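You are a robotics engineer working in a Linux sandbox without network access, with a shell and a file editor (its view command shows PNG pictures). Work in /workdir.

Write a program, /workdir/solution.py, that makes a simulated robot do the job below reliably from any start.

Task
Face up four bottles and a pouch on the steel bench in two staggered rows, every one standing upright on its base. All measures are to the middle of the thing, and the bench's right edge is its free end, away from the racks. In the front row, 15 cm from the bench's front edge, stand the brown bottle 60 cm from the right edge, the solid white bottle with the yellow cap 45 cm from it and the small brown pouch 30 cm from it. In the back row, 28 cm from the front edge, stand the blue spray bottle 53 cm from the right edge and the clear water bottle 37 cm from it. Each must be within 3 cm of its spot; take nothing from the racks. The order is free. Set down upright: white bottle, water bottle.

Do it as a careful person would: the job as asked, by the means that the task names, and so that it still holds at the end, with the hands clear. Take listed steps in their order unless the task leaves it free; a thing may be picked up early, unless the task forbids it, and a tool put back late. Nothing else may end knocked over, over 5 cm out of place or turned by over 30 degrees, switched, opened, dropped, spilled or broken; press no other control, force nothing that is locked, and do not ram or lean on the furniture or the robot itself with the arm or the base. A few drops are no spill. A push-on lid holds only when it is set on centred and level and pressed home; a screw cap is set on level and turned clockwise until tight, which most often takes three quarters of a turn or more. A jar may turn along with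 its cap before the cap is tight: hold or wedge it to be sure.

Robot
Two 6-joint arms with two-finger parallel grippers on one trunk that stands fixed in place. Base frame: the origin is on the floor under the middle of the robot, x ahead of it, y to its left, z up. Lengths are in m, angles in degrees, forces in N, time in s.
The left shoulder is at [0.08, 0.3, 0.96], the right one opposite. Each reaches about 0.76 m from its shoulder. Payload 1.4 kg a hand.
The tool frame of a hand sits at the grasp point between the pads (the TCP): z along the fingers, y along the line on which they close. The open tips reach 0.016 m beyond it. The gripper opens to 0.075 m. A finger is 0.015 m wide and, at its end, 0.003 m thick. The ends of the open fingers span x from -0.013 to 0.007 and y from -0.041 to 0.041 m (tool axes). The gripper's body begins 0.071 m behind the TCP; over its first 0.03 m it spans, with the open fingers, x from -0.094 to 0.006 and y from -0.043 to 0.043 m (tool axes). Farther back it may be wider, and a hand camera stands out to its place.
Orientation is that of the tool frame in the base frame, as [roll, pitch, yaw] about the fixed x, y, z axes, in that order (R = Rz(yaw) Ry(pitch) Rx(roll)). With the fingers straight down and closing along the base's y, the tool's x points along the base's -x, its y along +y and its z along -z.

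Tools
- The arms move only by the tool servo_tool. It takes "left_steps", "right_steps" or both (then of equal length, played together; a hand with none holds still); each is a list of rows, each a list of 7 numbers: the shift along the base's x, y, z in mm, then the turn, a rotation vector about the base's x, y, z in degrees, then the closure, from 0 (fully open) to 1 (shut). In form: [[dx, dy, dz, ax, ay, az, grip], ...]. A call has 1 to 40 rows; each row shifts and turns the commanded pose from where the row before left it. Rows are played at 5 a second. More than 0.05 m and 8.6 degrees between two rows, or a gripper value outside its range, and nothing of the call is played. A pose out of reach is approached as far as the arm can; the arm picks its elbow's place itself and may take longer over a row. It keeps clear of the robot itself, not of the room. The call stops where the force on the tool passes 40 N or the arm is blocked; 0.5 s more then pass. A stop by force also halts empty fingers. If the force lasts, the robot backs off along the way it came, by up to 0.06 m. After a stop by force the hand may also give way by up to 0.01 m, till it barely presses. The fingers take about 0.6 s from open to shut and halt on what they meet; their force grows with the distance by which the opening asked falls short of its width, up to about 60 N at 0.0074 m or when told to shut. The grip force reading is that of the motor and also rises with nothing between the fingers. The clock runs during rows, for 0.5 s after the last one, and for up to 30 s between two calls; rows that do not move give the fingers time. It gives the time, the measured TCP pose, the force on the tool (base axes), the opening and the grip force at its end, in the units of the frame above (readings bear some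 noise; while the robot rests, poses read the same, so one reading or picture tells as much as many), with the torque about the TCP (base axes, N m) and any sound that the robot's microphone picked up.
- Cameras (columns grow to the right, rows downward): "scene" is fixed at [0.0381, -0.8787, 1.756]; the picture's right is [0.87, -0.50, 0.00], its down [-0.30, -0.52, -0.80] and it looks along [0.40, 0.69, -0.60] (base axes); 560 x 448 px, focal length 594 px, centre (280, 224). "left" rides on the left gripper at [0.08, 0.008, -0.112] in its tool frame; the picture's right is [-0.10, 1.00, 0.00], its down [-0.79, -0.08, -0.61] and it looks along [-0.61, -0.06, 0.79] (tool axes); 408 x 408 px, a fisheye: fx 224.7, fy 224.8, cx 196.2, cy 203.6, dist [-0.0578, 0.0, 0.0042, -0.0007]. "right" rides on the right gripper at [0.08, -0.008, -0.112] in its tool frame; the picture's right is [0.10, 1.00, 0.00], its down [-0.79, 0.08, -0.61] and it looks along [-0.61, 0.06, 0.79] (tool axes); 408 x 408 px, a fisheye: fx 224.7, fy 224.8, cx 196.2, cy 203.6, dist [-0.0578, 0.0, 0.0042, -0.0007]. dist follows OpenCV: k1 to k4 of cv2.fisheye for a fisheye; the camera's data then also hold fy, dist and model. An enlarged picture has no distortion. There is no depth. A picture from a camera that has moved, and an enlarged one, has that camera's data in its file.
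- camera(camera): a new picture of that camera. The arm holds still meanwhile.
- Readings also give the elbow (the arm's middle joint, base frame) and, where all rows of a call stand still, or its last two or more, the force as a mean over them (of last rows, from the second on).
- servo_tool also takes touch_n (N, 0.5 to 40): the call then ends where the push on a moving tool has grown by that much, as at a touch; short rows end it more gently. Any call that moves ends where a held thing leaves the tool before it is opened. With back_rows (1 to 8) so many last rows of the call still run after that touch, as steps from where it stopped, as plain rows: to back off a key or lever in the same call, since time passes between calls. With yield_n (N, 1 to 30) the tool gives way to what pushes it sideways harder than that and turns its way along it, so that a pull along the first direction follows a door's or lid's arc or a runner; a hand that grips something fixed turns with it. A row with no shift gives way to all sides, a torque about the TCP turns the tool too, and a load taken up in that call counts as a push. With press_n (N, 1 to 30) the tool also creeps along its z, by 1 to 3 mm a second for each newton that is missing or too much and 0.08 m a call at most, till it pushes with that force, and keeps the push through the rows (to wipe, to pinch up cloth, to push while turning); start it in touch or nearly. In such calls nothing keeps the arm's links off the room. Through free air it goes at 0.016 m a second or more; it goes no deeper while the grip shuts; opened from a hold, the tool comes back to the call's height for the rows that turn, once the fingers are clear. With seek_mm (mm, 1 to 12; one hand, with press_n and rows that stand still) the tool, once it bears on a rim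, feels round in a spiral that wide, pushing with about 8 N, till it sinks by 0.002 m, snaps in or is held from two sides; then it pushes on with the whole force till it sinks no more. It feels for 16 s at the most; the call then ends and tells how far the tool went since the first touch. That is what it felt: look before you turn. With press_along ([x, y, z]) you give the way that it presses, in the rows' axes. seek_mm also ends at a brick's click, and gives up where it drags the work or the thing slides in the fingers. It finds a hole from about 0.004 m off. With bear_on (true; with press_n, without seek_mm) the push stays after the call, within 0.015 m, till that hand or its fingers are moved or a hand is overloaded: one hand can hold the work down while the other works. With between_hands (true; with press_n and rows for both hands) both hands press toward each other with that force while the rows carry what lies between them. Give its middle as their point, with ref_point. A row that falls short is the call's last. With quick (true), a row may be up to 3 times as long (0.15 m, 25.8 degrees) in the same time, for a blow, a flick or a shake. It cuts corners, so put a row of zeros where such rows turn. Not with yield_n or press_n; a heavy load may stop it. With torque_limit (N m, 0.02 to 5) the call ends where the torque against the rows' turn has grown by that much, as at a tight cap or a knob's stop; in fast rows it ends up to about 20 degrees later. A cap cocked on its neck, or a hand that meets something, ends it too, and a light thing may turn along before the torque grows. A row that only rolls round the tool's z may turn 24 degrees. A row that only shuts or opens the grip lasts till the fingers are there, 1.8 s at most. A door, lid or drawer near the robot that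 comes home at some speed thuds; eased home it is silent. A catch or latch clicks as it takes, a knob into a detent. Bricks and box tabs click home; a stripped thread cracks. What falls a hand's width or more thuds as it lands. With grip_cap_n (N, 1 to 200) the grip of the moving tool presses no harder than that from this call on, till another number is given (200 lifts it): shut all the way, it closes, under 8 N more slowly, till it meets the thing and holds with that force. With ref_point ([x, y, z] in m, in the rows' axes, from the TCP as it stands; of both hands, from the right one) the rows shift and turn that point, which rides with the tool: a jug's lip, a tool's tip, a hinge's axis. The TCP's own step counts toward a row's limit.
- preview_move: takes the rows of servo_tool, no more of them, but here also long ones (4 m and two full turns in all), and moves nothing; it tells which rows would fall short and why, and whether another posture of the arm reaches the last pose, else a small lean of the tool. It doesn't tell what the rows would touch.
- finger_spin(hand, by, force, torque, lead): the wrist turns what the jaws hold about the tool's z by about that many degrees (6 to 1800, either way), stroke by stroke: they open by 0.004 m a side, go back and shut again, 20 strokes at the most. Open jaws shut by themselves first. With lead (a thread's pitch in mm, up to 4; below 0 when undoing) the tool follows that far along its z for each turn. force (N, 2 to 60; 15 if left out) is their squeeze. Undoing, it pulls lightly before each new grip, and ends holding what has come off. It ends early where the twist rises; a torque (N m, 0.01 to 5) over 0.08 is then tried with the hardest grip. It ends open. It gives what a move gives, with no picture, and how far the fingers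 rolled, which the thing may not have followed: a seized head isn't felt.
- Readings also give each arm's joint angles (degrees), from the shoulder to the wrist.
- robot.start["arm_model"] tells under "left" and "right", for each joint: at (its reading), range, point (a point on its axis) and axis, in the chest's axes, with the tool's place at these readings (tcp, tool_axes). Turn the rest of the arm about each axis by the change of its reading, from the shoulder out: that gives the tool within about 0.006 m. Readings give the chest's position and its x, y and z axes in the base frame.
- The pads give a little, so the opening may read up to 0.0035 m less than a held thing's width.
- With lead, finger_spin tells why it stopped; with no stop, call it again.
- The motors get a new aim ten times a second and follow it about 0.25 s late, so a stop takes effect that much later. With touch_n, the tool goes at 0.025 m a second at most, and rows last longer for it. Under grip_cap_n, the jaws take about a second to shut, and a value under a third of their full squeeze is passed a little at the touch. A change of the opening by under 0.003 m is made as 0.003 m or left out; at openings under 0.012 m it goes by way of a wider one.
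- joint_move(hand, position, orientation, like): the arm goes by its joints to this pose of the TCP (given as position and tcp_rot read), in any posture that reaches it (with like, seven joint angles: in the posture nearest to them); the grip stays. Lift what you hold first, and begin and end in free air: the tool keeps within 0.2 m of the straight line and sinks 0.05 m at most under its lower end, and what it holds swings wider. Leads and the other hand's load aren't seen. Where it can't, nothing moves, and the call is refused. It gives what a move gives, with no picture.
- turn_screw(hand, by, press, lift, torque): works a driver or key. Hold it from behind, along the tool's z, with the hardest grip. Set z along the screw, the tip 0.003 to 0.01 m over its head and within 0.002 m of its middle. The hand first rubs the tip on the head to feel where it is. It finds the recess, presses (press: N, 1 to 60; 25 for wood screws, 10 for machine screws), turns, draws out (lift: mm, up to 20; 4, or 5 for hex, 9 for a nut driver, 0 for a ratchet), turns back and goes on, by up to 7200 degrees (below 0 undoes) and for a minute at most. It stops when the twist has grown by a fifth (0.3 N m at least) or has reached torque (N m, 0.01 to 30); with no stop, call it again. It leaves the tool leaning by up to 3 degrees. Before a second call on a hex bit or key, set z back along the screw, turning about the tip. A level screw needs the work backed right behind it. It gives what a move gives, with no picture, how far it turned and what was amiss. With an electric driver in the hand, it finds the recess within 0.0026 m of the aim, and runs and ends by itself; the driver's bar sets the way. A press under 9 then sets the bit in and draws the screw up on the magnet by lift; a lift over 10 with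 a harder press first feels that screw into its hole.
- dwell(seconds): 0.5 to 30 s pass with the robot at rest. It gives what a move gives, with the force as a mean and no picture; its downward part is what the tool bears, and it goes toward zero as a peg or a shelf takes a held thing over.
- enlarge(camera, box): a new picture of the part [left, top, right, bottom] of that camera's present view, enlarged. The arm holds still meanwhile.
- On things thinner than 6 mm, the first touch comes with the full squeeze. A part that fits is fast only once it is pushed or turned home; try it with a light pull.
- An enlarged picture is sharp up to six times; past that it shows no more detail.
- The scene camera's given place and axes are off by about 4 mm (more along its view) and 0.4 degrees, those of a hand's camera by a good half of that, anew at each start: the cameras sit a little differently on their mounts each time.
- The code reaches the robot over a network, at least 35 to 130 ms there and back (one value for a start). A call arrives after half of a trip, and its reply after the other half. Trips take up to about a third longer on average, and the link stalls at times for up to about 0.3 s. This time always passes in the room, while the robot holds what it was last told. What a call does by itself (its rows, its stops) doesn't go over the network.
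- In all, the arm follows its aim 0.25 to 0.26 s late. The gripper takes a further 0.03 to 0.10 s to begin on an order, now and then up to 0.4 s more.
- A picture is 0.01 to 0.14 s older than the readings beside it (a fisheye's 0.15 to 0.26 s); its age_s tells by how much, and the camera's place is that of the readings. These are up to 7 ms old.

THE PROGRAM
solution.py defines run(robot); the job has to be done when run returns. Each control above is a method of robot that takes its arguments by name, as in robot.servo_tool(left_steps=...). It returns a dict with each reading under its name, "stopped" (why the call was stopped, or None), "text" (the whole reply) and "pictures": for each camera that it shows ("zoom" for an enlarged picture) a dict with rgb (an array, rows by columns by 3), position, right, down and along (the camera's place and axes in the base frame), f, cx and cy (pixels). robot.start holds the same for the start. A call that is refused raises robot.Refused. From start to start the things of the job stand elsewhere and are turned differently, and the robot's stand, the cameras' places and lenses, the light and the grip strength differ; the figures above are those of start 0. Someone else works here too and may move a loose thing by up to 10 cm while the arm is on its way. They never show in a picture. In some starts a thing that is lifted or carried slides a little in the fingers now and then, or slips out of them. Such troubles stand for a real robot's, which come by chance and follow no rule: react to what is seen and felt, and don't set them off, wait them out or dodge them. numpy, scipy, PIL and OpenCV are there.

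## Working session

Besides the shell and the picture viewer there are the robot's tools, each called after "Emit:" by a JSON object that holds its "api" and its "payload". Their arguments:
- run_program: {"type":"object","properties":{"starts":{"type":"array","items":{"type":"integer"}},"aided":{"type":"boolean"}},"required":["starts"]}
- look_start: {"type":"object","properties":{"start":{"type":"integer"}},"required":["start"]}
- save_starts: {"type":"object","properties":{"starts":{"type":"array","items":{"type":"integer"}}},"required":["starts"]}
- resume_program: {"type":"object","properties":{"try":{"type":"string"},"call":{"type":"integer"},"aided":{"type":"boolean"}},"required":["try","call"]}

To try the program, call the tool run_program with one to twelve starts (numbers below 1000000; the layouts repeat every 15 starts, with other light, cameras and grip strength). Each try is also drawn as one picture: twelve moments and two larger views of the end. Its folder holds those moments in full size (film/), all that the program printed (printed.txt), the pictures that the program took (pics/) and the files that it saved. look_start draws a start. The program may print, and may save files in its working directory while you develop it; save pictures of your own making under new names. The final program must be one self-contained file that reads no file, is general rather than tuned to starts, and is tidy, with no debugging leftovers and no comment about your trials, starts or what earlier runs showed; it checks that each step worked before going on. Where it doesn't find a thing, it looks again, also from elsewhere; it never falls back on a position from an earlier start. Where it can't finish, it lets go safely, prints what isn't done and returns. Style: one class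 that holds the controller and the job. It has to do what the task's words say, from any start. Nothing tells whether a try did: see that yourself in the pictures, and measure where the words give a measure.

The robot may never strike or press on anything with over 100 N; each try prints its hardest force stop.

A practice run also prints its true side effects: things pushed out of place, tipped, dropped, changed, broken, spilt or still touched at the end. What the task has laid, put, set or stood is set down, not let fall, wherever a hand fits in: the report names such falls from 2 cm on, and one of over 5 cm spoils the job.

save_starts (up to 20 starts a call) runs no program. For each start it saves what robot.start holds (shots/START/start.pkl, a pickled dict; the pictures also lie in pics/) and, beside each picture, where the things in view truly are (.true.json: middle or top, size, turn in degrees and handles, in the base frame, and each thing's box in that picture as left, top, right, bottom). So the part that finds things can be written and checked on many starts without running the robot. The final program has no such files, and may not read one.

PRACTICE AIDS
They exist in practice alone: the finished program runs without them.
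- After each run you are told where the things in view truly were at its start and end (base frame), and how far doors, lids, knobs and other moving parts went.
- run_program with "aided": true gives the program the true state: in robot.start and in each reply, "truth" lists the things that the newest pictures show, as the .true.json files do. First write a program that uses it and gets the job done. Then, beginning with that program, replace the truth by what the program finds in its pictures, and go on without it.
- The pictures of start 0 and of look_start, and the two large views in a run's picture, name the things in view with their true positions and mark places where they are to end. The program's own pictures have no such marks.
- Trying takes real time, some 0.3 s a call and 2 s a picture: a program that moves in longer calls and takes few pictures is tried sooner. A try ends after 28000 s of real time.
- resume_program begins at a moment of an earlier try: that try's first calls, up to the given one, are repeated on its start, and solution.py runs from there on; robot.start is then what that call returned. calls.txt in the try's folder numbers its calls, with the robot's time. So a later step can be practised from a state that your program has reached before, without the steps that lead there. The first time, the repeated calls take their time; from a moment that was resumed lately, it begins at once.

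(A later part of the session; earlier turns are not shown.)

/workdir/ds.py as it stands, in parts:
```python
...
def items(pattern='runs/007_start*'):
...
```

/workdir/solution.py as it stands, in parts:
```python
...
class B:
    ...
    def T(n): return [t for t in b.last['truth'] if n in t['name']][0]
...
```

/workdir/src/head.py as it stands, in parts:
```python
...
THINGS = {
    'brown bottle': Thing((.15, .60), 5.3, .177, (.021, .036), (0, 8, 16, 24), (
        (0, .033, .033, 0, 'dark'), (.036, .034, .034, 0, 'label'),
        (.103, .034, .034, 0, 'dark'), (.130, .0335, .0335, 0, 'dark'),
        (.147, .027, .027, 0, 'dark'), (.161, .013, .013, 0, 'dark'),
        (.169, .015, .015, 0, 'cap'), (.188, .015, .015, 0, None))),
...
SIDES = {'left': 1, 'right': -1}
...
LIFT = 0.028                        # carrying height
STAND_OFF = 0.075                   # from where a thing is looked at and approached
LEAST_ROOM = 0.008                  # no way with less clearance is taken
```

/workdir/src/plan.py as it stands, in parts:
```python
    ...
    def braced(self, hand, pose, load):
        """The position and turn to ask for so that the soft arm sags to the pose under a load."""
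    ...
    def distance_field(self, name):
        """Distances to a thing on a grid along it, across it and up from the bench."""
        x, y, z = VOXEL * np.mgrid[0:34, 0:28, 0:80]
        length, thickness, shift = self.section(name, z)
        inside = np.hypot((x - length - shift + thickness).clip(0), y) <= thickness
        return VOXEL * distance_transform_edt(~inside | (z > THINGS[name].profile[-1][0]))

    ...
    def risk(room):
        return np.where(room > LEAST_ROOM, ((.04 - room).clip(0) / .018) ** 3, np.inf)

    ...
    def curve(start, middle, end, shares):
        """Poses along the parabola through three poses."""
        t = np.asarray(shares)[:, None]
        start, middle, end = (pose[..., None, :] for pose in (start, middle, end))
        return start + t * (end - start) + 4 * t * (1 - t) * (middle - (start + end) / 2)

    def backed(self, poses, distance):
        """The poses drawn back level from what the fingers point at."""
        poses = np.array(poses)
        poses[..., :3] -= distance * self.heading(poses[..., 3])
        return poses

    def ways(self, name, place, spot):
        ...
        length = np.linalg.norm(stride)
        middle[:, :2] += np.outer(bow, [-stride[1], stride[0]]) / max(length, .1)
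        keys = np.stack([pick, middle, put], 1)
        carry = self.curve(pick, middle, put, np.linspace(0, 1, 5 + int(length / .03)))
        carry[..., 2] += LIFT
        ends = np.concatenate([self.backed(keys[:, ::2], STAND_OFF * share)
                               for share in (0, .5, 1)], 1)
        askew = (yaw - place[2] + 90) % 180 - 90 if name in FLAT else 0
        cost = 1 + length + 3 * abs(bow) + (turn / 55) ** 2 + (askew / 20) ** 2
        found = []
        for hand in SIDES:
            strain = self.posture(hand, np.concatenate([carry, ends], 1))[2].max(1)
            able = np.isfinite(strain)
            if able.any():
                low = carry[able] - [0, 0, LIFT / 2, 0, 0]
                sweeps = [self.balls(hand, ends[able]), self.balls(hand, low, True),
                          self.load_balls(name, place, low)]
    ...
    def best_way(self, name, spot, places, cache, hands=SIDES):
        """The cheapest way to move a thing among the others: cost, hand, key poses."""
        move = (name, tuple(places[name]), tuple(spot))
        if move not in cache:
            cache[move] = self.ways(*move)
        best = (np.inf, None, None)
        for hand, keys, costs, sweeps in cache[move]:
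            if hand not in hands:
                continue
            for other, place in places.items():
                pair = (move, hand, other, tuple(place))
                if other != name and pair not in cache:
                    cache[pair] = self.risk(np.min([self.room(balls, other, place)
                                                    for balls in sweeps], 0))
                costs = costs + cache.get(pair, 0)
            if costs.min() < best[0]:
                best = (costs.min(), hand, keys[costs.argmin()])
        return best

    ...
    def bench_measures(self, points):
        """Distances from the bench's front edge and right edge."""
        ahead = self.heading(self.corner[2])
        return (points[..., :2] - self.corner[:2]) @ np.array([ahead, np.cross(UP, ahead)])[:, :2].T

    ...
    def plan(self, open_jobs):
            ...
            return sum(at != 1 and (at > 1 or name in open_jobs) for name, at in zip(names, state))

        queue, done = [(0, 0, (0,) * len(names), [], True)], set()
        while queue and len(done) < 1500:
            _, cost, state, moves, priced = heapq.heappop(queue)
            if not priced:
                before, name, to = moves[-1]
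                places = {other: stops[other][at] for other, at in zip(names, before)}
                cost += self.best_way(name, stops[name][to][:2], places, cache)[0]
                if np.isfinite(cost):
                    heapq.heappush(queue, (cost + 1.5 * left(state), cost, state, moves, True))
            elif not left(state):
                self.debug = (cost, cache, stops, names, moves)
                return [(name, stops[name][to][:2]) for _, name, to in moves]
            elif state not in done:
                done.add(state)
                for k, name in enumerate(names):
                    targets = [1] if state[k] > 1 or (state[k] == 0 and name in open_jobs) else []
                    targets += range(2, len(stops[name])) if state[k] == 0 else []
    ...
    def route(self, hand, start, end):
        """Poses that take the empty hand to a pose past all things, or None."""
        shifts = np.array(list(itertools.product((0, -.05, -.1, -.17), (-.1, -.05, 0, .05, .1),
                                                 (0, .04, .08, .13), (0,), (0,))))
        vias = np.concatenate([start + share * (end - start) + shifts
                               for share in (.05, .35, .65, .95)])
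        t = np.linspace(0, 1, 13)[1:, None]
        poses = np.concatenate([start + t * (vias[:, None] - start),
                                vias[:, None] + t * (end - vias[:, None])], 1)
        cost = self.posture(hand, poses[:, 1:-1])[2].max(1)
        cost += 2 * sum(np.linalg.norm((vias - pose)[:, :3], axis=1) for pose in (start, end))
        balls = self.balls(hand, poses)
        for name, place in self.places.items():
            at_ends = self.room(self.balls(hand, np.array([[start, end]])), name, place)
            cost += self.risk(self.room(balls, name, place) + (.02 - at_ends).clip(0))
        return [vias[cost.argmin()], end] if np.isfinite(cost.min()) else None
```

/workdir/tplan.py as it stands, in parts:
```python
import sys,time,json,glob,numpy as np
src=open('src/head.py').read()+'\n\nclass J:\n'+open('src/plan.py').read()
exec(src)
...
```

```bash
cd /workdir && python3 - <<'E'
s=open('src/plan.py').read()
s=s.replace("return np.where(room > LEAST_ROOM, ((.04 - room).clip(0) / .018) ** 3, np.inf)","return ((.04 - room).clip(0) / .018) ** 3 + BARRED * (room < LEAST_ROOM)")
s=s.replace("(turn / 55) ** 2","(turn / 42) ** 2")
s=s.replace("best = (np.inf, None, None)","best = (BARRED, None, None)")
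s=s.replace('''                cost += self.best_way(name, stops[name][to][:2], places, cache)[0]
                if np.isfinite(cost):
''','''                price, hand, _ = self.best_way(name, stops[name][to][:2], places, cache)
                if hand:
                    cost += price
''')
s=s.replace('''"""Poses that take the empty hand to a pose past all things, or None."""''','''"""The best pose for the empty hand to go by between two poses, and its cost."""''')
s=s.replace("return [vias[cost.argmin()], end] if np.isfinite(cost.min()) else None","return vias[cost.argmin()], cost.min()")
open('src/plan.py','w').write(s)
s=open('src/head.py').read()
s+='''BARRED = 100                        # the cost of such a way
MOST_MOVES = 18
'''
open('src/head.py','w').write(s)
E
cat > src/init.py <<'E'


class FacingJob:
    """The controller of both arms and the job that they do."""

    def __init__(self, robot):
        self.robot = robot
        self.reading = robot.start
        self.aims = {hand: self.measured(hand) for hand in SIDES}
        self.poses = {hand: np.array([*self.aims[hand][0], 0, 90]) for hand in SIDES}
        self.grips = {hand: 0. for hand in SIDES}
        # How far each hand truly is from where its motors read it.
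        self.offsets = {hand: np.zeros(5) for hand in SIDES}
        self.fields = {name: self.distance_field(name) for name in THINGS}
        self.places = {}
        self.corner = None
E
cat > src/move.py <<'E'

    # ------------------------------------------------------------------ moving

    def measured(self, hand):
        return (np.array(self.reading[hand + '_position']),
                Rotation.from_euler('xyz', self.reading[hand + '_tcp_rot'], degrees=True))

    def gap(self, hand):
        return self.reading[hand + '_finger_gap']

    def play(self, paths, loads=None):
        """Sends each hand along its poses, one a row; tells whether all rows were played."""
        steps = {}
        for hand, poses in paths.items():
            rows = steps[hand + '_steps'] = []
            for pose, load in zip(poses, loads if loads is not None else itertools.repeat(0)):
                position, turn = self.braced(hand, pose, load)
                shift = (position - self.aims[hand][0]) * 1000
                twist = (turn * self.aims[hand][1].inv()).as_rotvec(degrees=True)
                rows.append([*shift.tolist(), *twist.tolist(), self.grips[hand]])
                self.aims[hand] = position, turn
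            self.poses[hand] = np.array(poses[-1])
        self.reading = self.robot.servo_tool(**steps)
        if self.reading['stopped'] or 'out of reach' in self.reading['text']:
            print('interrupted:', self.reading['stopped'] or 'out of reach')
            for hand in paths:
                self.take_stock(hand)
            return False
        return True

    def take_stock(self, hand):
        """Takes the pose at which a hand has come to rest as its aim."""
        position, turn = self.aims[hand] = self.measured(hand)
        _, across, along = turn.as_matrix().T
        self.poses[hand] = np.array([*position, np.degrees(np.arctan2(-across[0], across[1])),
                                     np.degrees(np.arcsin(-along[2]))])

    @staticmethod
    def eased(count):
        t = np.arange(1, count + 1) / count
        return (t + t * t * (3 - 2 * t)) / 2

    def line(self, start, end, step):
        change = end - start
        count = max(np.linalg.norm(change[:3]) / step, np.linalg.norm(change[3:]) / 5.5, 1)
        return [start + share * change for share in self.eased(int(np.ceil(count)))] + [end]

    def go(self, hand, *ends, step=.033):
        """Moves the hand in straight lines through these poses."""
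        poses = [self.poses[hand]]
        for end in ends:
            poses += self.line(poses[-1], end, step)
        return all(self.play({hand: poses[k:k + 40]}) for k in range(1, len(poses), 40))

    def travel(self, hand, end, must=False):
        """Takes the empty hand to a pose, around the things."""
        offset = self.offsets[hand]
        via, cost = self.route(hand, self.poses[hand] + offset, end)
        return (must or cost < BARRED) and self.go(hand, via - offset, end - offset)

    def set_grip(self, hand, grip):
        self.grips[hand] = grip
        return self.play({hand: [self.poses[hand]] * 2})

    @staticmethod
    def rest_pose(hand):
        return np.array([.25, .3 * SIDES[hand], 1.1, 0, 33])

    def raise_hands(self):
        """Brings both hands from the start to their rest, up past the bench's edge."""
        paths = {}
        for hand, start in self.poses.items():
            above = np.array([.27, start[1], max(start[2], 1.), 0, 85])
            paths[hand] = self.line(start, above, .033) + self.line(above, self.rest_pose(hand), .033)
        count = max(len(path) for path in paths.values())
        self.play({hand: path + path[-1:] * (count - len(path)) for hand, path in paths.items()})

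    def withdraw(self, hand):
        """Opens the hand, draws it back from what it held and takes it to its rest."""
        if self.grips[hand]:
            stalled = not self.set_grip(hand, 0.)
            if stalled or np.linalg.norm(self.measured(hand)[0] - self.aims[hand][0]) > .025:
                self.take_stock(hand)
            self.go(hand, self.backed(self.poses[hand], STAND_OFF), step=.018)
        for _ in range(3):
            if self.travel(hand, self.rest_pose(hand), must=True):
                break

    def grasp(self, hand, name, pose):
        """Closes on a thing from the stand-off; tells whether the fingers hold it."""
        if not self.go(hand, pose, step=.016):
            return False
        trimmed = pose + np.append((pose[:3] - self.measured(hand)[0]).clip(-.012, .012), [0, 0])
        return self.go(hand, trimmed) and self.set_grip(hand, 1.) and self.holds(hand, name)

    def holds(self, hand, name):
        low, high = THINGS[name].gap
        return low <= self.gap(hand) <= high

    def carry(self, hand, name, keys):
        """Lifts, carries and sets down in one go, bracing the arm against the weight."""
        count = int(np.clip(max(np.linalg.norm((keys[2] - keys[0])[:2]) / .013,
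                                abs(keys[2, 3] - keys[0, 3]) / 3), 4, 26))
        heights = [0, 0, .2, .55, .85, 1] + [1] * count + [.75, .45, .2, 0, -.1, -.1, -.1, -.1]
        loads = [.3, .6, .85, 1, 1, 1] + [1] * count + [1, 1, 1, 1, .8, .55, .25, 0]
        poses = self.curve(*keys, [0] * 6 + list(self.eased(count)) + [1] * 8)
        poses[:, 2] += LIFT * np.array(heights)
        return self.play({hand: poses}, THINGS[name].weight * np.array(loads))
E
cat > src/job.py <<'E'

    # ------------------------------------------------------------------ the job

    def changed(self, before, limit):
        """Whether any thing is gone from where it was, or was not there before."""
        return set(before) != set(self.places) or any(
            np.linalg.norm(self.places[name][:2] - place[:2]) > limit
            for name, place in before.items())

    def approach(self, name, spot):
        """Brings a hand before a thing and looks at it from there, following it if it has
        been moved. Gives the hand and the key poses of the move, or None for the poses."""
        hand = None
        for _ in range(4):
            _, able, keys = self.best_way(name, spot, self.places, {}, [hand] if hand else SIDES)
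            hand = able or hand
            if not able or not self.travel(hand, self.backed(keys[0], STAND_OFF)):
                break
            before = dict(self.places)
            if not self.look_closely(hand, name):
                break
            if not self.changed(before, .02):
                keys[:2, :2] += np.outer([1, .5], self.places[name][:2] - keys[0, :2])
                return hand, keys - self.offsets[hand]
        return hand, None

    def move_thing(self, name, spot):
        """Moves a thing to a spot; tells whether the hand felt that it went as planned."""
        hand, keys = self.approach(name, spot)
        done = keys is not None and self.grasp(hand, name, keys[0])
        done = done and self.carry(hand, name, keys) and self.holds(hand, name)
        if done:
            yaw = self.places[name][2] + keys[2, 3] - keys[0, 3]
            self.places[name] = np.append(spot, yaw)
        if hand:
            self.withdraw(hand)
        return done

    def misses(self):
        """How far each thing that was seen is from its spot."""
        return {name: np.linalg.norm(place[:2] - self.spot(name))
                for name, place in self.places.items()}

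    def run(self):
        self.raise_hands()
        self.survey()
        moves, tries = [], dict.fromkeys(THINGS, 0)
        for _ in range(MOST_MOVES):
            if not moves:
                moves = self.plan({name for name, miss in self.misses().items()
                                   if miss > (.015 if tries[name] < 2 else .021)})
            if not moves:
                break
            name, spot = moves.pop(0)
            done = self.move_thing(name, spot)
            tries[name] += done and np.allclose(spot, self.spot(name))
            expected = dict(self.places)
            self.survey()
            if not done or self.changed(expected, .015):
                moves = []
        print({name: round(miss, 3) for name, miss in self.misses().items()})


def run(robot):
    FacingJob(robot).run()
E
cat > src/dev.py <<'E'


import pickle, time
np.set_printoptions(precision=3, suppress=True, linewidth=200)
NAME={'pine disinfectant bottle':'brown bottle','fabric whitener bottle':'white bottle','glass cleaner spray bottle':'spray bottle','water bottle':'water bottle','small wool wash pouch':'pouch'}
class Spy:
    """Passes calls on, and keeps the truth and the pictures."""
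    def __init__(s,robot):
        s.r=robot;s.start=robot.start;s.T={};s.log=[];s.tag='';s.last=robot.start;s.t0=time.time();s.out=open('log.txt','w');s.corner=None;s.held=None;s.note(robot.start)
        s.Refused=robot.Refused
    def say(s,*a): print('%5.1f r%4d'%(s.last['clock'],time.time()-s.t0),*a,file=s.out,flush=True)
    def note(s,o):
        for t in o.get('truth',[]):
            if t['name'] in NAME:
                n=NAME[t['name']]
                if n in s.T and n!=s.held and np.linalg.norm(np.subtract(t['centre'],s.T[n]['centre']))>.004: s.say('MOVED',n,s.T[n]['centre'],t['centre'],t.get('tilt'),'tcp',s.last['left_position'],s.last['right_position'])
                s.T[n]=t
            if t['name']=='bench front strip': s.corner=np.array([t['top'][0]-.13,t['top'][1]-.69,0])
    def __getattr__(s,k):
        def call(**kw):
            o=getattr(s.r,k)(**kw)
            if 'clock' in o: s.last=o
            s.note(o)
            if o.get('stopped'): s.say('STOPPED',o['stopped'])
            for l in o['text'].split('\n'):
                if 'sound' in l or 'thud' in l or 'out of reach' in l: s.say(l)
            if o.get('pictures'):
                s.log.append((s.tag,dict(o,all=dict(s.T),corner=s.corner,read={k:v for k,v in s.last.items() if k not in('pictures','truth','arm_model')})))
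            return o
        return call
    def save(s): pickle.dump(s.log,open('log.pkl','wb'))
class Dev(FacingJob):
    def true(s,n):
        t=s.robot.T.get(n);return (np.array(t['centre']),t.get('tilt'),t.get('yaw')) if t else (np.zeros(3),None,None)
    def plan(s,jobs):
        m=super().plan(jobs);s.robot.say('plan',[(n[:5],s.bench_measures(p).round(2).tolist()) for n,p in m]);return m
    def grasp(s,h,n,pose):
        s.robot.held=n;c0=s.true(n)[0];ok=super().grasp(h,n,pose);c,tilt,_=s.true(n)
        s.robot.say('grasp',n,h,pose,ok,'gap',s.gap(h),'err',((s.measured(h)[0]-pose[:3])*1000).round(),'tcp-thing',((s.measured(h)[0]-c0)*1000).round(),'pushed',((c-c0)*1000).round(),tilt);s.z0=c0[2];return ok
    def carry(s,h,n,keys):
        ok=super().carry(h,n,keys);c,tilt,_=s.true(n)
        s.robot.say('carry',keys[2],ok,'gap',s.gap(h),'err',((s.measured(h)[0]-keys[2,:3])*1000).round(),'thing',((c-[*keys[2,:2],s.z0])*1000).round(),tilt);return ok
    def move_thing(s,n,spot):
        ok=super().move_thing(n,spot);c,tilt,yaw=s.true(n);s.robot.held=None
        s.robot.say('moved',n,ok,'off',((c[:2]-spot)*1000).round(),tilt,yaw);s.robot.save();return ok
class Aided(Dev):
    def truth(s):
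        for n,t in s.robot.T.items():
            yaw=t.get('yaw',s.places[n][2] if n in s.places else 0)
            s.places[n]=np.array([*t['centre'][:2],yaw])
        s.corner=s.robot.corner
    def survey(s):
        s.robot.tag='survey'
        for c in('scene','left','right'): s.robot.camera(camera=c)
        s.truth()
    def look_closely(s,h,n):
        s.robot.tag='close '+n
        for c in(h,'scene'): s.robot.camera(camera=c)
        s.truth();return True
    def play(s,paths,loads=None):
        if loads is None or not SPLIT: return super().play(paths,loads)
        (h,p),=paths.items();k=len(p)-10
        ok=super().play({h:p[:k]},loads[:k]);c,tilt,_=s.true(s.robot.held)
        s.robot.say('  air err',((s.measured(h)[0]-p[k-1][:3])*1000).round(),'height',round((c[2]-s.z0)*1000),tilt)
        return ok and super().play({h:p[k:]},loads[k:])
SPLIT=True
def run(robot):
    spy=Spy(robot)
    try: Aided(spy).run()
    finally: spy.save()
E
cat > build.sh <<'E'
#!/bin/bash
cd /workdir; touch src/see.py
cat src/head.py src/init.py src/plan.py src/move.py src/see.py src/job.py > final.py
if [ -n "$1" ]; then cat final.py src/$1.py > solution.py; else cp final.py solution.py; fi
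python3 -c "import ast;ast.parse(open('solution.py').read())"
E
chmod +x build.sh; ./build.sh dev
cat > fake.py <<'E'
import pickle,numpy as np,json,glob,sys,os
from scipy.spatial.transform import Rotation as Rot
class Fake:
    class Refused(Exception): pass
    def __init__(s,n):
        s.start=pickle.load(open(f'/workdir/shots/{n}/start.pkl','rb'));T={}
        for f in glob.glob(f'/workdir/shots/{n}/pics/*.true.json'):
            j=json.load(open(f))
            for t in (j['things'] if isinstance(j,dict) else j): T[t['name']]=t
        s.T=T;s.start['truth']=list(T.values());s.o=dict(s.start);s.o['pictures']={};s.held={}
    def camera(s,camera): return dict(stopped=None,text='',truth=[dict(t) for t in s.T.values()],pictures={})
    def servo_tool(s,**kw):
        o=s.o=dict(s.o)
        for h in('left','right'):
            rows=kw.get(h+'_steps')
            if not rows: continue
            assert len(rows)<=40
            P=np.array(o[h+'_position']);P0=P.copy();R=Rot.from_euler('xyz',o[h+'_tcp_rot'],degrees=True)
            for r in rows:
                assert np.linalg.norm(r[:3])<50 and np.linalg.norm(r[3:6])<8.6,r
                P=P+np.array(r[:3])/1000;R=Rot.from_rotvec(r[3:6],degrees=True)*R
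            o[h+'_position']=P.tolist();o[h+'_tcp_rot']=R.as_euler('xyz',degrees=True).tolist()
            if r[6]:
                if h not in s.held: s.held[h]=min((t for t in s.T.values() if 'bottle' in t['name'] or 'pouch' in t['name']),key=lambda t:np.linalg.norm(P[:2]-t['centre'][:2]))
                t=s.held[h];t['centre']=[*P[:2],t['centre'][2]];o[h+'_finger_gap']=.002 if 'pouch' in t['name'] else .026
            else: s.held.pop(h,0);o[h+'_finger_gap']=.075
        o['clock']+=len(rows or kw['left_steps'])*.2+.6;o['truth']=[dict(t) for t in s.T.values()];return o
if __name__=='__main__':
    import runpy;os.chdir('/tmp');runpy.run_path('/workdir/solution.py')['run'](Fake(int(sys.argv[1])));print(open('log.txt').read())
E
python3 fake.py 0 2>&1 | cut -c1-200 | tail -40
```

```text
/workdir/solution.py:350: UserWarning: Gimbal lock detected. Setting third angle to zero since it is not possible to uniquely determine all angles.
  self.reading = self.robot.servo_tool(**steps)
{'brown bottle': np.float64(0.0), 'white bottle': np.float64(0.0), 'spray bottle': np.float64(0.0), 'water bottle': np.float64(0.0), 'pouch': np.float64(0.0)}
  3.8 r  14 plan [('spray', [0.12, 0.48]), ('brown', [0.15, 0.6]), ('spray', [0.28, 0.53]), ('white', [0.15, 0.45]), ('pouch', [0.12, 0.1]), ('water', [0.28, 0.37]), ('pouch', [0.15, 0.3])]
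 10.8 r  14 grasp spray bottle left [ 0.665  0.28   1.123  0.    16.   ] True gap 0.026 err [0. 0. 0.] tcp-thing [  0.   0. 103.] pushed [0. 0. 0.] 0
 16.0 r  14   air err [ 4. -3. 44.] height 0 0
 18.6 r  14 carry [ 0.48   0.105  1.123  0.    16.   ] True gap 0.026 err [ 0.  0. -3.] thing [0. 0. 0.] 0
 24.0 r  15 moved spray bottle True off [0. 0.] 0 0.0
 31.6 r  15 grasp brown bottle left [  0.705   0.12    1.077 -30.      8.   ] True gap 0.026 err [0. 0. 0.] tcp-thing [ 0.  0. 85.] pushed [0. 0. 0.] 0
 36.4 r  15   air err [ 4. -0. 52.] height 0 0
 39.0 r  15 carry [  0.51    0.225   1.077 -30.      8.   ] True gap 0.026 err [ 0.  0. -3.] thing [0. 0. 0.] 0
 44.4 r  15 moved brown bottle True off [0. 0.] 0 -90.0
 50.8 r  16 grasp spray bottle left [ 0.48   0.105  1.123  0.    16.   ] True gap 0.026 err [0. 0. 0.] tcp-thing [  0.   0. 103.] pushed [0. 0. 0.] 0
 54.6 r  16   air err [ 2. -1. 49.] height 0 0
 57.2 r  16 carry [ 0.64   0.155  1.123 15.    16.   ] True gap 0.026 err [ 0.  0. -3.] thing [0. 0. 0.] 0
 63.4 r  16 moved spray bottle True off [0. 0.] 0 0.0
 71.2 r  16 grasp white bottle right [ 0.705 -0.02   1.088 20.     0.   ] True gap 0.026 err [0. 0. 0.] tcp-thing [ 0.  0. 90.] pushed [0. 0. 0.] 0
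 75.8 r  16   air err [-2. -2. 67.] height 0 0
 78.4 r  16 carry [ 0.51   0.075  1.088 20.     0.   ] True gap 0.026 err [ 0.  0. -3.] thing [0. 0. 0.] 0
 84.8 r  17 moved white bottle True off [0. 0.] 0 -90.0
 91.2 r  17 grasp pouch right [ 0.52  -0.191  1.095  0.    24.   ] True gap 0.002 err [0. 0. 0.] tcp-thing [ 0.  0. 88.] pushed [0. 0. 0.] 0
 94.0 r  17   air err [11.  2. 56.] height 0 0
 96.6 r  17 carry [ 0.48  -0.275  1.095  0.    24.   ] True gap 0.002 err [ 0.  0. -3.] thing [0. 0. 0.] 0
101.6 r  17 moved pouch True off [0. 0.] 0 0.0
109.2 r  18 grasp water bottle right [ 0.699 -0.179  1.107  0.     8.   ] True gap 0.026 err [0. 0. 0.] tcp-thing [  0.   0. 101.] pushed [0. 0. 0.] 0
113.4 r  18   air err [-1. -0. 60.] height 0 0
116.0 r  18 carry [ 0.64  -0.005  1.107 15.     8.   ] True gap 0.026 err [ 0.  0. -3.] thing [0. 0. 0.] 0
122.6 r  18 moved water bottle True off [0. 0.] 0 -86.0
128.6 r  18 grasp pouch right [ 0.48  -0.275  1.095  0.    32.   ] True gap 0.002 err [0. 0. 0.] tcp-thing [ 0.  0. 88.] pushed [0. 0. 0.] 0
133.0 r  18   air err [ 9.  6. 47.] height 0 0
135.6 r  18 carry [ 0.51  -0.075  1.095  0.    32.   ] True gap 0.002 err [ 0.  0. -3.] thing [0. 0. 0.] 0
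141.4 r  19 moved pouch True off [0. 0.] 0 0.0
141.4 r  19 plan []
```

Emit:
{"api": "run_program", "payload": {"starts": [0,1,4,8], "aided": true}}

```text
start 0: the program ran to its end; ended at 221 s after 141 calls; force stops 0; side effects: none; picture: runs/013_start0/film.png
truly, at the start (base frame, m): pine disinfectant bottle middle [0.705, 0.12, 0.992], turned -90.0 degrees; bench front strip top [0.49, 0.315, 0.9], turned -90.0 degrees; fabric whitener bottle middle [0.705, -0.02, 0.998], turned -90.0 degrees; glass cleaner spray bottle middle [0.665, 0.28, 1.02], turned 0.0 degrees; stock bench top [0.879, 0.315, 0.9], turned -90.0 degrees; water bottle middle [0.699, -0.179, 1.006], turned -86.0 degrees; small wool wash pouch middle [0.52, -0.191, 1.007], turned 0.0 degrees; spray trigger middle [0.632, 0.28, 1.1], turned to -0.0 degrees (shut 0.0, open 20.0); left cupboard door middle [0.397, 0.261, 0.499], turned to 0.0 degrees (shut 0.0, open 100.0); right cupboard door middle [0.397, -0.131, 0.499], turned to 0.0 degrees (shut 0.0, open 100.0)
truly, at the end (base frame, m): pine disinfectant bottle middle [0.504, 0.224, 0.992], turned -89.0 degrees; bench front strip top [0.49, 0.315, 0.9], turned -90.0 degrees; fabric whitener bottle middle [0.508, 0.074, 0.998], turned -90.0 degrees; glass cleaner spray bottle middle [0.642, 0.15, 1.02], turned 3.0 degrees; stock bench top [0.879, 0.315, 0.9], turned -90.0 degrees; water bottle middle [0.643, -0.012, 1.006], turned -71.0 degrees; small wool wash pouch middle [0.509, -0.079, 1.007]; cream cap middle [0.504, 0.224, 1.079], turned -89.0 degrees; yellow cap middle [0.508, 0.074, 1.089], turned -90.0 degrees; spray trigger middle [0.609, 0.148, 1.1], turned to -0.0 degrees (shut 0.0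, open 20.0)
truly, parts that move: spray trigger turns from 0 (shut) to 20 (open) degrees: -0 at the start, -0 to -0 on the way, -0 at the end; left cupboard door turns from 0 (shut) to 100 (open) degrees: 0 at the start, 0 to 0 on the way, 0 at the end; right cupboard door turns from 0 (shut) to 100 (open) degrees: 0 at the start, 0 to 0 on the way, 0 at the end; price checker switch turns from 8 (shut) to -8 (open) degrees: -8 at the start, -8 to -8 on the way, -8 at the end; kitchen scale tare button slides from 0 (shut) to 2 (open) mm: -0 at the start, -0 to -0 on the way, -0 at the end; printer power switch turns from 8 (shut) to -8 (open) degrees: 8 at the start, 8 to 8 on the way, 8 at the end; green print key slides from 0 (shut) to 4 (open) mm: -0 at the start, -0 to -0 on the way, -0 at the end; printer lid turns from 0 (shut) to 100 (open) degrees: -0 at the start, -0 to -0 on the way, -0 at the end
interrupted: stopped in row 13 (left hand): the held thing left the tool; the commanded pose is now the measured one
interrupted: stopped in row 13 (left hand): the held thing left the tool; the commanded pose is now the measured one
interrupted: stopped in row 20 (right hand): the arm was blocked; the commanded pose is now the measured one
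{'brown bottle': np.float64(0.006), 'white bottle': np.float64(0.002), 'spray bottle': np.float64(0.005), 'water bottle': np.float64(0.008), 'pouch': np.float64(0.004)}

start 1: the program ran to its end; ended at 159 s after 102 calls; force stops 0; side effects: none; picture: runs/013_start1/film.png
truly, at the start (base frame, m): pine disinfectant bottle middle [0.639, -0.03, 0.992], turned -90.0 degrees; bench front strip top [0.44, 0.165, 0.9], turned -90.0 degrees; fabric whitener bottle middle [0.639, -0.17, 0.998], turned -90.0 degrees; glass cleaner spray bottle middle [0.608, 0.126, 1.02], turned 0.0 degrees; stock bench top [0.828, 0.165, 0.9], turned -90.0 degrees; water bottle middle [0.637, -0.324, 1.006], turned 162.0 degrees; small wool wash pouch middle [0.499, -0.333, 1.007], turned 0.0 degrees; spray trigger middle [0.575, 0.126, 1.1], turned to -0.0 degrees (shut 0.0, open 20.0); microfibre cloth middle [0.442, 0.663, 0.903], its own corners [[0.331, 0.778, 0.903], [0.326, 0.56, 0.904], [0.546, 0.553, 0.903], [0.551, 0.771, 0.904]], 100% lying open; lid middle [0.637, -0.324, 1.11], turned 162.0 degrees; top bench drawer middle [0.49, 0.557, 0.744], slid to 0.0 (shut 0.0, open 0.4)
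truly, at the end (base frame, m): pine disinfectant bottle middle [0.454, 0.07, 0.992], turned -90.0 degrees; bench front strip top [0.44, 0.165, 0.9], turned -90.0 degrees; fabric whitener bottle middle [0.463, -0.075, 0.998], turned -91.0 degrees; glass cleaner spray bottle middle [0.589, 0.003, 1.02], turned -54.0 degrees; stock bench top [0.828, 0.165, 0.9], turned -90.0 degrees; water bottle middle [0.597, -0.158, 1.006], turned 178.0 degrees; small wool wash pouch middle [0.45, -0.229, 1.007]; yellow cap middle [0.463, -0.075, 1.089], turned -91.0 degrees; cream cap middle [0.454, 0.07, 1.079], turned -90.0 degrees; lid middle [0.597, -0.158, 1.11], turned 178.0 degrees; spray trigger middle [0.569, 0.03, 1.1], turned to -0.0 degrees (shut 0.0, open 20.0)
truly, parts that move: spray trigger turns from 0 (shut) to 20 (open) degrees: -0 at the start, -0 to -0 on the way, -0 at the end; top bench drawer slides from 0 (shut) to 400 (open) mm: 0 at the start, 0 to 0 on the way, 0 at the end; printer power switch turns from 8 (shut) to -8 (open) degrees: 8 at the start, 8 to 8 on the way, 8 at the end; kitchen scale tare button slides from 0 (shut) to 2 (open) mm: -0 at the start, -0 to -0 on the way, -0 at the end; green print key slides from 0 (shut) to 4 (open) mm: -0 at the start, -0 to -0 on the way, -0 at the end; printer lid turns from 0 (shut) to 100 (open) degrees: -0 at the start, -0 to -0 on the way, -0 at the end
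interrupted: out of reach
interrupted: out of reach
{'brown bottle': np.float64(0.008), 'white bottle': np.float64(0.003), 'spray bottle': np.float64(0.002), 'water bottle': np.float64(0.008), 'pouch': np.float64(0.011)}

start 4: the program ran to its end; ended at 211 s after 130 calls; force stops 0; side effects: none; picture: runs/013_start4/film.png
truly, at the start (base frame, m): pine disinfectant bottle middle [0.705, 0.02, 0.992], turned -90.0 degrees; bench front strip top [0.49, 0.215, 0.9], turned -90.0 degrees; fabric whitener bottle middle [0.705, -0.12, 0.998], turned -90.0 degrees; glass cleaner spray bottle middle [0.678, 0.19, 1.02], turned 0.0 degrees; stock bench top [0.879, 0.215, 0.9], turned -90.0 degrees; water bottle middle [0.68, -0.293, 1.006], turned -96.0 degrees; small wool wash pouch middle [0.551, -0.282, 1.007], turned 0.0 degrees; right cupboard door middle [0.397, -0.231, 0.499], turned to 0.0 degrees (shut 0.0, open 100.0); top bench drawer middle [0.54, 0.607, 0.744], slid to 0.0 (shut 0.0, open 0.4); spray trigger middle [0.645, 0.19, 1.1], turned to -0.0 degrees (shut 0.0, open 20.0); left cupboard door middle [0.397, 0.161, 0.499], turned to 0.0 degrees (shut 0.0, open 100.0); lid middle [0.68, -0.293, 1.11], turned -96.0 degrees
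truly, at the end (base frame, m): pine disinfectant bottle middle [0.506, 0.131, 0.992], turned -90.0 degrees; bench front strip top [0.49, 0.215, 0.9], turned -90.0 degrees; fabric whitener bottle middle [0.509, -0.026, 0.998], turned -89.0 degrees; glass cleaner spray bottle middle [0.636, 0.071, 1.02], turned -2.0 degrees; stock bench top [0.879, 0.215, 0.9], turned -90.0 degrees; water bottle middle [0.647, -0.108, 1.006], turned -81.0 degrees; small wool wash pouch middle [0.517, -0.177, 1.007]; cream cap middle [0.506, 0.131, 1.079], turned -90.0 degrees; yellow cap middle [0.509, -0.026, 1.089], turned -89.0 degrees; spray trigger middle [0.602, 0.072, 1.1], turned to -0.0 degrees (shut 0.0, open 20.0); lid middle [0.647, -0.108, 1.11], turned -81.0 degrees
truly, parts that move: right cupboard door turns from 0 (shut) to 100 (open) degrees: 0 at the start, 0 to 0 on the way, 0 at the end; top bench drawer slides from 0 (shut) to 400 (open) mm: 0 at the start, 0 to 0 on the way, 0 at the end; spray trigger turns from 0 (shut) to 20 (open) degrees: -0 at the start, -0 to -0 on the way, -0 at the end; left cupboard door turns from 0 (shut) to 100 (open) degrees: 0 at the start, 0 to 0 on the way, 0 at the end; printer power switch turns from 8 (shut) to -8 (open) degrees: 8 at the start, 8 to 8 on the way, 8 at the end; green print key slides from 0 (shut) to 4 (open) mm: -0 at the start, -0 to -0 on the way, -0 at the end; kitchen scale tare button slides from 0 (shut) to 2 (open) mm: -0 at the start, -0 to -0 on the way, -0 at the end; printer lid turns from 0 (shut) to 100 (open) degrees: -0 at the start, -0 to -0 on the way, -0 at the end
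{'brown bottle': np.float64(0.007), 'white bottle': np.float64(0.001), 'spray bottle': np.float64(0.016), 'water bottle': np.float64(0.008), 'pouch': np.float64(0.007)}

start 8: the program ran to its end; ended at 207 s after 128 calls; force stops 0; side effects: none; picture: runs/013_start8/film.png
truly, at the start (base frame, m): pine disinfectant bottle middle [0.655, 0.089, 0.992], turned -90.0 degrees; bench front strip top [0.44, 0.265, 0.9], turned -90.0 degrees; fabric whitener bottle middle [0.655, -0.051, 0.998], turned -90.0 degrees; glass cleaner spray bottle middle [0.615, 0.225, 1.02], turned 0.0 degrees; stock bench top [0.828, 0.265, 0.9], turned -90.0 degrees; water bottle middle [0.625, -0.221, 1.006], turned 67.0 degrees; small wool wash pouch middle [0.469, -0.224, 1.007], turned 0.0 degrees; spray trigger middle [0.582, 0.225, 1.1], turned to -0.0 degrees (shut 0.0, open 20.0); cream cap middle [0.655, 0.089, 1.079], turned -90.0 degrees
truly, at the end (base frame, m): pine disinfectant bottle middle [0.459, 0.177, 0.992], turned -89.0 degrees; bench front strip top [0.44, 0.265, 0.9], turned -90.0 degrees; fabric whitener bottle middle [0.456, 0.029, 0.998], turned -89.0 degrees; glass cleaner spray bottle middle [0.603, 0.117, 1.02], turned -56.0 degrees; stock bench top [0.828, 0.265, 0.9], turned -90.0 degrees; water bottle middle [0.594, -0.052, 1.006], turned 82.0 degrees; small wool wash pouch middle [0.462, -0.119, 1.007]; cream cap middle [0.459, 0.177, 1.079], turned -89.0 degrees; yellow cap middle [0.456, 0.029, 1.089], turned -89.0 degrees; lid middle [0.594, -0.052, 1.11], turned 82.0 degrees
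truly, parts that move: spray trigger turns from 0 (shut) to 20 (open) degrees: -0 at the start, -0 to -0 on the way, -0 at the end; kitchen scale tare button slides from 0 (shut) to 2 (open) mm: -0 at the start, -0 to -0 on the way, -0 at the end; printer lid turns from 0 (shut) to 100 (open) degrees: -0 at the start, -0 to -0 on the way, -0 at the end; printer power switch turns from 8 (shut) to -8 (open) degrees: 8 at the start, 8 to 8 on the way, 8 at the end; green print key slides from 0 (shut) to 4 (open) mm: -0 at the start, -0 to -0 on the way, -0 at the end; price checker switch turns from 8 (shut) to -8 (open) degrees: -8 at the start, -8 to -8 on the way, -8 at the end
interrupted: stopped in row 7 (right hand): the held thing left the tool; the commanded pose is now the measured one
interrupted: stopped in row 14 (left hand): the held thing left the tool; the commanded pose is now the measured one
{'brown bottle': np.float64(0.002), 'white bottle': np.float64(0.006), 'spray bottle': np.float64(0.018), 'water bottle': np.float64(0.005), 'pouch': np.float64(0.006)}
```

```bash
cd /workdir; for s in 0 8; do echo == $s; sed -e 's/ bottle//; s/  */ /g; s/the commanded pose is now the measured one//' runs/013_start$s/log.txt | cut -c1-170; done
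```

```text
== 0
 3.9 r 30 plan [('spray', [0.12, 0.48]), ('brown', [0.15, 0.6]), ('spray', [0.28, 0.53]), ('white', [0.15, 0.45]), ('pouch', [0.12, 0.1]), ('water', [0.28, 0.37]), ('pouc
 20.3 r 46 grasp spray left [ 0.665 0.28 1.123 0. 16. ] True gap 0.0229 err [1. 0. 0.] tcp-thing [ 1. 0. 103.] pushed [1. 0. 0.] 0
 25.5 r 54 air err [ 2. -4. -6.] height 21 2
 28.1 r 58 carry [ 0.48 0.105 1.123 0. 16. ] True gap 0.0229 err [ 3. -3. -1.] thing [ 3. -0. 1.] 1
 35.0 r 67 moved spray True off [4. 2.] 0 0.0
 43.7 r 84 grasp brown left [ 0.705 0.12 1.077 -30. 8. ] True gap 0.0285 err [ 1. -3. 1.] tcp-thing [ 1. -3. 86.] pushed [1. 1. 1.] 0
 48.5 r 97 air err [ 4. -0. -6.] height 22 3
 51.3 r 105 carry [ 0.51 0.225 1.077 -30. 8. ] True gap 0.0285 err [-1. -2. -1.] thing [-3. -0. 1.] 2
 57.9 r 115 moved brown True off [-6. -1.] 0 -89.0
 65.3 r 127 grasp spray left [ 0.484 0.107 1.123 0. 16. ] True gap 0.0229 err [ 1. -1. 2.] tcp-thing [ 1. -1. 105.] pushed [0. 0. 1.] 0
 69.2 r 134 STOPPED stopped in row 13 (left hand): the held thing left the tool; 
 69.2 r 134 air err [-50. -19. 44.] height 0 0
 69.2 r 134 carry [ 0.64 0.155 1.123 15. 16. ] False gap 0.0 err [-69. -25. 72.] thing [-113. -34. 0.] 0
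 75.3 r 141 moved spray False off [-113. -34.] 0 2.0
 75.3 r 146 plan [('spray', [0.28, 0.53]), ('white', [0.15, 0.45]), ('pouch', [0.12, 0.1]), ('water', [0.28, 0.37]), ('pouch', [0.15, 0.3])]
 84.6 r 158 grasp spray left [ 0.527 0.121 1.123 2. 16. ] True gap 0.0229 err [ 1. -1. 0.] tcp-thing [ 1. -1. 103.] pushed [0. 0. 0.] 0
 88.3 r 164 STOPPED stopped in row 13 (left hand): the held thing left the tool; 
 88.3 r 164 air err [-12. -9. 49.] height 0 0
 88.3 r 164 carry [ 0.64 0.155 1.123 17. 16. ] False gap 0.0 err [-32. -15. 77.] thing [-78. -17. 0.] 0
 94.7 r 172 moved spray False off [-78. -17.] 0 4.0
 94.7 r 178 plan [('spray', [0.28, 0.53]), ('white', [0.15, 0.45]), ('pouch', [0.12, 0.1]), ('water', [0.28, 0.37]), ('pouch', [0.15, 0.3])]
104.6 r 193 grasp spray left [ 0.562 0.138 1.123 4. 16. ] True gap 0.0229 err [ 1. -1. 2.] tcp-thing [ 1. -1. 105.] pushed [0. 0. 1.] 0
107.4 r 198 air err [-1. -0. 1.] height 24 1
110.0 r 203 carry [ 0.64 0.155 1.123 4. 16. ] True gap 0.0229 err [ 1. -3. 3.] thing [ 2. -4. 1.] 1
117.3 r 210 moved spray True off [ 2. -5.] 0 3.0
126.5 r 221 grasp white right [ 0.705 -0.02 1.088 20. 0. ] True gap 0.0282 err [ 1. 2. 11.] tcp-thing [ 1. 2. 101.] pushed [0. 0. 1.] 0
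131.7 r 231 STOPPED stopped in row 20 (right hand): the arm was blocked; 
131.7 r 231 air err [ 3. 1. -17.] height 3 5
131.7 r 231 carry [ 0.51 0.075 1.088 20. 0. ] False gap 0.0279 err [19. -7. 11.] thing [ 14. -17. 3.] 5
138.8 r 237 moved white False off [ 7. -22.] 0 -90.0
138.8 r 240 plan [('white', [0.15, 0.45]), ('pouch', [0.12, 0.1]), ('water', [0.28, 0.37]), ('pouch', [0.15, 0.3])]
147.6 r 248 grasp white left [ 0.517 0.053 1.088 -30. 0. ] True gap 0.0288 err [-0. -2. 1.] tcp-thing [-0. -2. 91.] pushed [1. 0. 1.] 0
149.8 r 253 air err [ 4. -4. 5.] height 30 1
152.4 r 258 carry [ 0.51 0.075 1.088 -30. 0. ] True gap 0.0285 err [-1. -2. 1.] thing [-1. -1. 1.] 0
159.4 r 266 moved white True off [-2. -1.] 0 -90.0
166.8 r 278 grasp pouch right [ 0.52 -0.191 1.095 0. 24. ] True gap 0.0015 err [2. 1. 6.] tcp-thing [ 2. 1. 94.] pushed [-6. -1. 0.] None
169.6 r 285 air err [ 7. 5. 18.] height 35 None
172.2 r 291 carry [ 0.48 -0.275 1.095 0. 24. ] True gap 0.0015 err [3. 1. 6.] thing [-3. -2. 0.] None
177.8 r 301 moved pouch True off [ 2. -2.] None None
186.4 r 315 grasp water right [ 0.699 -0.179 1.107 0. 8. ] True gap 0.0295 err [ 0. -1. 8.] tcp-thing [ 0. -1. 109.] pushed [0. 0. 0.] 0
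190.7 r 326 air err [ 2. 1. 16.] height 34 0
193.3 r 335 carry [ 0.64 -0.005 1.107 15. 8. ] True gap 0.0295 err [3. 1. 9.] thing [ 4. -5. 1.] 1
200.4 r 344 moved water True off [ 3. -7.] 0 -71.0
207.4 r 359 grasp pouch right [ 0.482 -0.277 1.095 0. 32. ] True gap 0.0019 err [ 2. -0. 5.] tcp-thing [ 2. -0. 93.] pushed [1. 0. 0.] None
211.8 r 372 air err [ 3. 3. 19.] height 32 None
214.4 r 380 carry [ 0.51 -0.075 1.095 0. 32. ] True gap 0.0015 err [3. 3. 9.] thing [ 1. -4. -1.] None
220.7 r 394 moved pouch True off [-1. -4.] None None
220.7 r 396 plan []
== 8
 3.5 r 32 plan [('white', [0.15, 0.45]), ('brown', [0.15, 0.6]), ('pouch', [0.12, 0.1]), ('water', [0.28, 0.37]), ('pouch', [0.15, 0.3]), ('spray', [0.28, 0.53])]
 23.1 r 56 grasp white right [ 0.655 -0.051 1.088 20. 8. ] True gap 0.0288 err [ 1. -2. 0.] tcp-thing [ 1. -2. 91.] pushed [0. 1. 1.] 1
 27.8 r 63 air err [ 1. 3. -5.] height 19 2
 30.5 r 68 carry [ 0.46 0.025 1.088 20. 8. ] True gap 0.0288 err [-0. 1. 2.] thing [-4. 5. 1.] 1
 38.0 r 75 moved white True off [-4. 4.] 0 -89.0
 47.2 r 88 grasp brown left [ 0.655 0.089 1.077 -10. 16. ] True gap 0.029 err [-0. 1. -1.] tcp-thing [-0. 1. 84.] pushed [ 0. -2. 1.] 1
 51.9 r 107 air err [ 0. -3. 1.] height 30 2
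 54.5 r 121 carry [ 0.46 0.175 1.077 -10. 16. ] True gap 0.0288 err [-1. -1. -2.] thing [-1. -1. 1.] 2
 60.5 r 126 moved brown True off [-1. 2.] 0 -89.0
 68.4 r 138 grasp pouch right [ 0.469 -0.224 1.095 0. 24. ] True gap 0.0016 err [3. 1. 5.] tcp-thing [ 3. 1. 93.] pushed [-4. 1. 0.] None
 70.4 r 143 STOPPED stopped in row 7 (right hand): the held thing left the tool; 
 70.4 r 143 air err [41. 82. 44.] height 0 None
 70.4 r 143 carry [ 0.43 -0.325 1.095 0. 24. ] False gap 0.0 err [ 49. 103. 72.] thing [ 45. 108. 0.] None
 76.0 r 152 moved pouch False off [ 45. 107.] None None
 76.0 r 158 plan [('pouch', [0.12, 0.1]), ('water', [0.28, 0.37]), ('pouch', [0.15, 0.3]), ('spray', [0.28, 0.53])]
 86.5 r 171 grasp pouch right [ 0.475 -0.218 1.095 0. 24. ] True gap 0.0018 err [1. 1. 3.] tcp-thing [ 1. 1. 91.] pushed [ 0. 0. -1.] None
 89.5 r 179 air err [ 4. 1. 10.] height 25 None
 92.2 r 187 carry [ 0.43 -0.325 1.095 0. 24. ] True gap 0.0016 err [ 3. -0. 5.] thing [10. -1. -1.] None
 97.7 r 198 moved pouch True off [16. 2.] None None
 97.7 r 205 plan [('water', [0.28, 0.37]), ('pouch', [0.15, 0.3]), ('spray', [0.28, 0.53])]
109.3 r 216 grasp water right [ 0.625 -0.221 1.107 0. 24. ] True gap 0.0304 err [-0. -1. 1.] tcp-thing [ -0. -1. 102.] pushed [0. 1. 1.] 0
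113.5 r 223 air err [-2. 1. 7.] height 32 1
116.3 r 230 carry [ 0.59 -0.055 1.107 15. 24. ] True gap 0.0304 err [ 2. -0. 2.] thing [3. 4. 1.] 1
123.0 r 235 moved water True off [4. 3.] 0 82.0
130.6 r 249 grasp pouch right [ 0.446 -0.323 1.095 0. 32. ] True gap 0.0018 err [-1. -0. 0.] tcp-thing [-1. -0. 89.] pushed [-2. -2. 0.] None
135.1 r 260 air err [-1. 3. 7.] height 25 None
137.8 r 268 carry [ 0.46 -0.125 1.095 0. 32. ] True gap 0.0016 err [3. 2. 6.] thing [ 1. 5. -1.] None
144.0 r 277 moved pouch True off [2. 6.] None None
152.4 r 288 grasp spray left [ 0.615 0.225 1.123 -10. 24. ] True gap 0.0229 err [ 0. -4. 1.] tcp-thing [ 0. -4. 104.] pushed [ 1. -2. 1.] 2
155.8 r 292 STOPPED stopped in row 14 (left hand): the held thing left the tool; 
155.8 r 292 air err [18. 64. 37.] height 1 0
155.8 r 292 carry [ 0.59 0.105 1.123 -55. 24. ] False gap 0.0 err [20. 75. 65.] thing [ 19. 102. 1.] 0
162.1 r 297 moved spray False off [ 18. 101.] 0 -20.0
162.1 r 299 plan [('spray', [0.28, 0.53])]
171.1 r 308 grasp spray left [ 0.608 0.206 1.123 -30. 16. ] True gap 0.0229 err [-1. -4. 0.] tcp-thing [ -1. -4. 103.] pushed [ 0. -4. 1.] 2
174.6 r 314 air err [-1. 5. -2.] height 24 3
177.3 r 318 carry [ 0.59 0.105 1.123 -60. 16. ] True gap 0.0229 err [2. 4. 2.] thing [9. 6. 2.] 4
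184.8 r 325 moved spray True off [15. 12.] 0 -58.0
184.8 r 327 plan [('spray', [0.28, 0.53])]
193.9 r 339 grasp spray left [ 0.605 0.117 1.123 -58. 16. ] True gap 0.0229 err [-3. -2. 0.] tcp-thing [ -3. -2. 103.] pushed [ 0. -1. 1.] 2
196.1 r 342 air err [ 4. 4. -15.] height 11 3
198.9 r 348 carry [ 0.59 0.105 1.123 -58. 16. ] True gap 0.0229 err [2. 2. 1.] thing [7. 7. 2.] 4
206.4 r 356 moved spray True off [13. 12.] 0 -56.0
206.4 r 358 plan []
```

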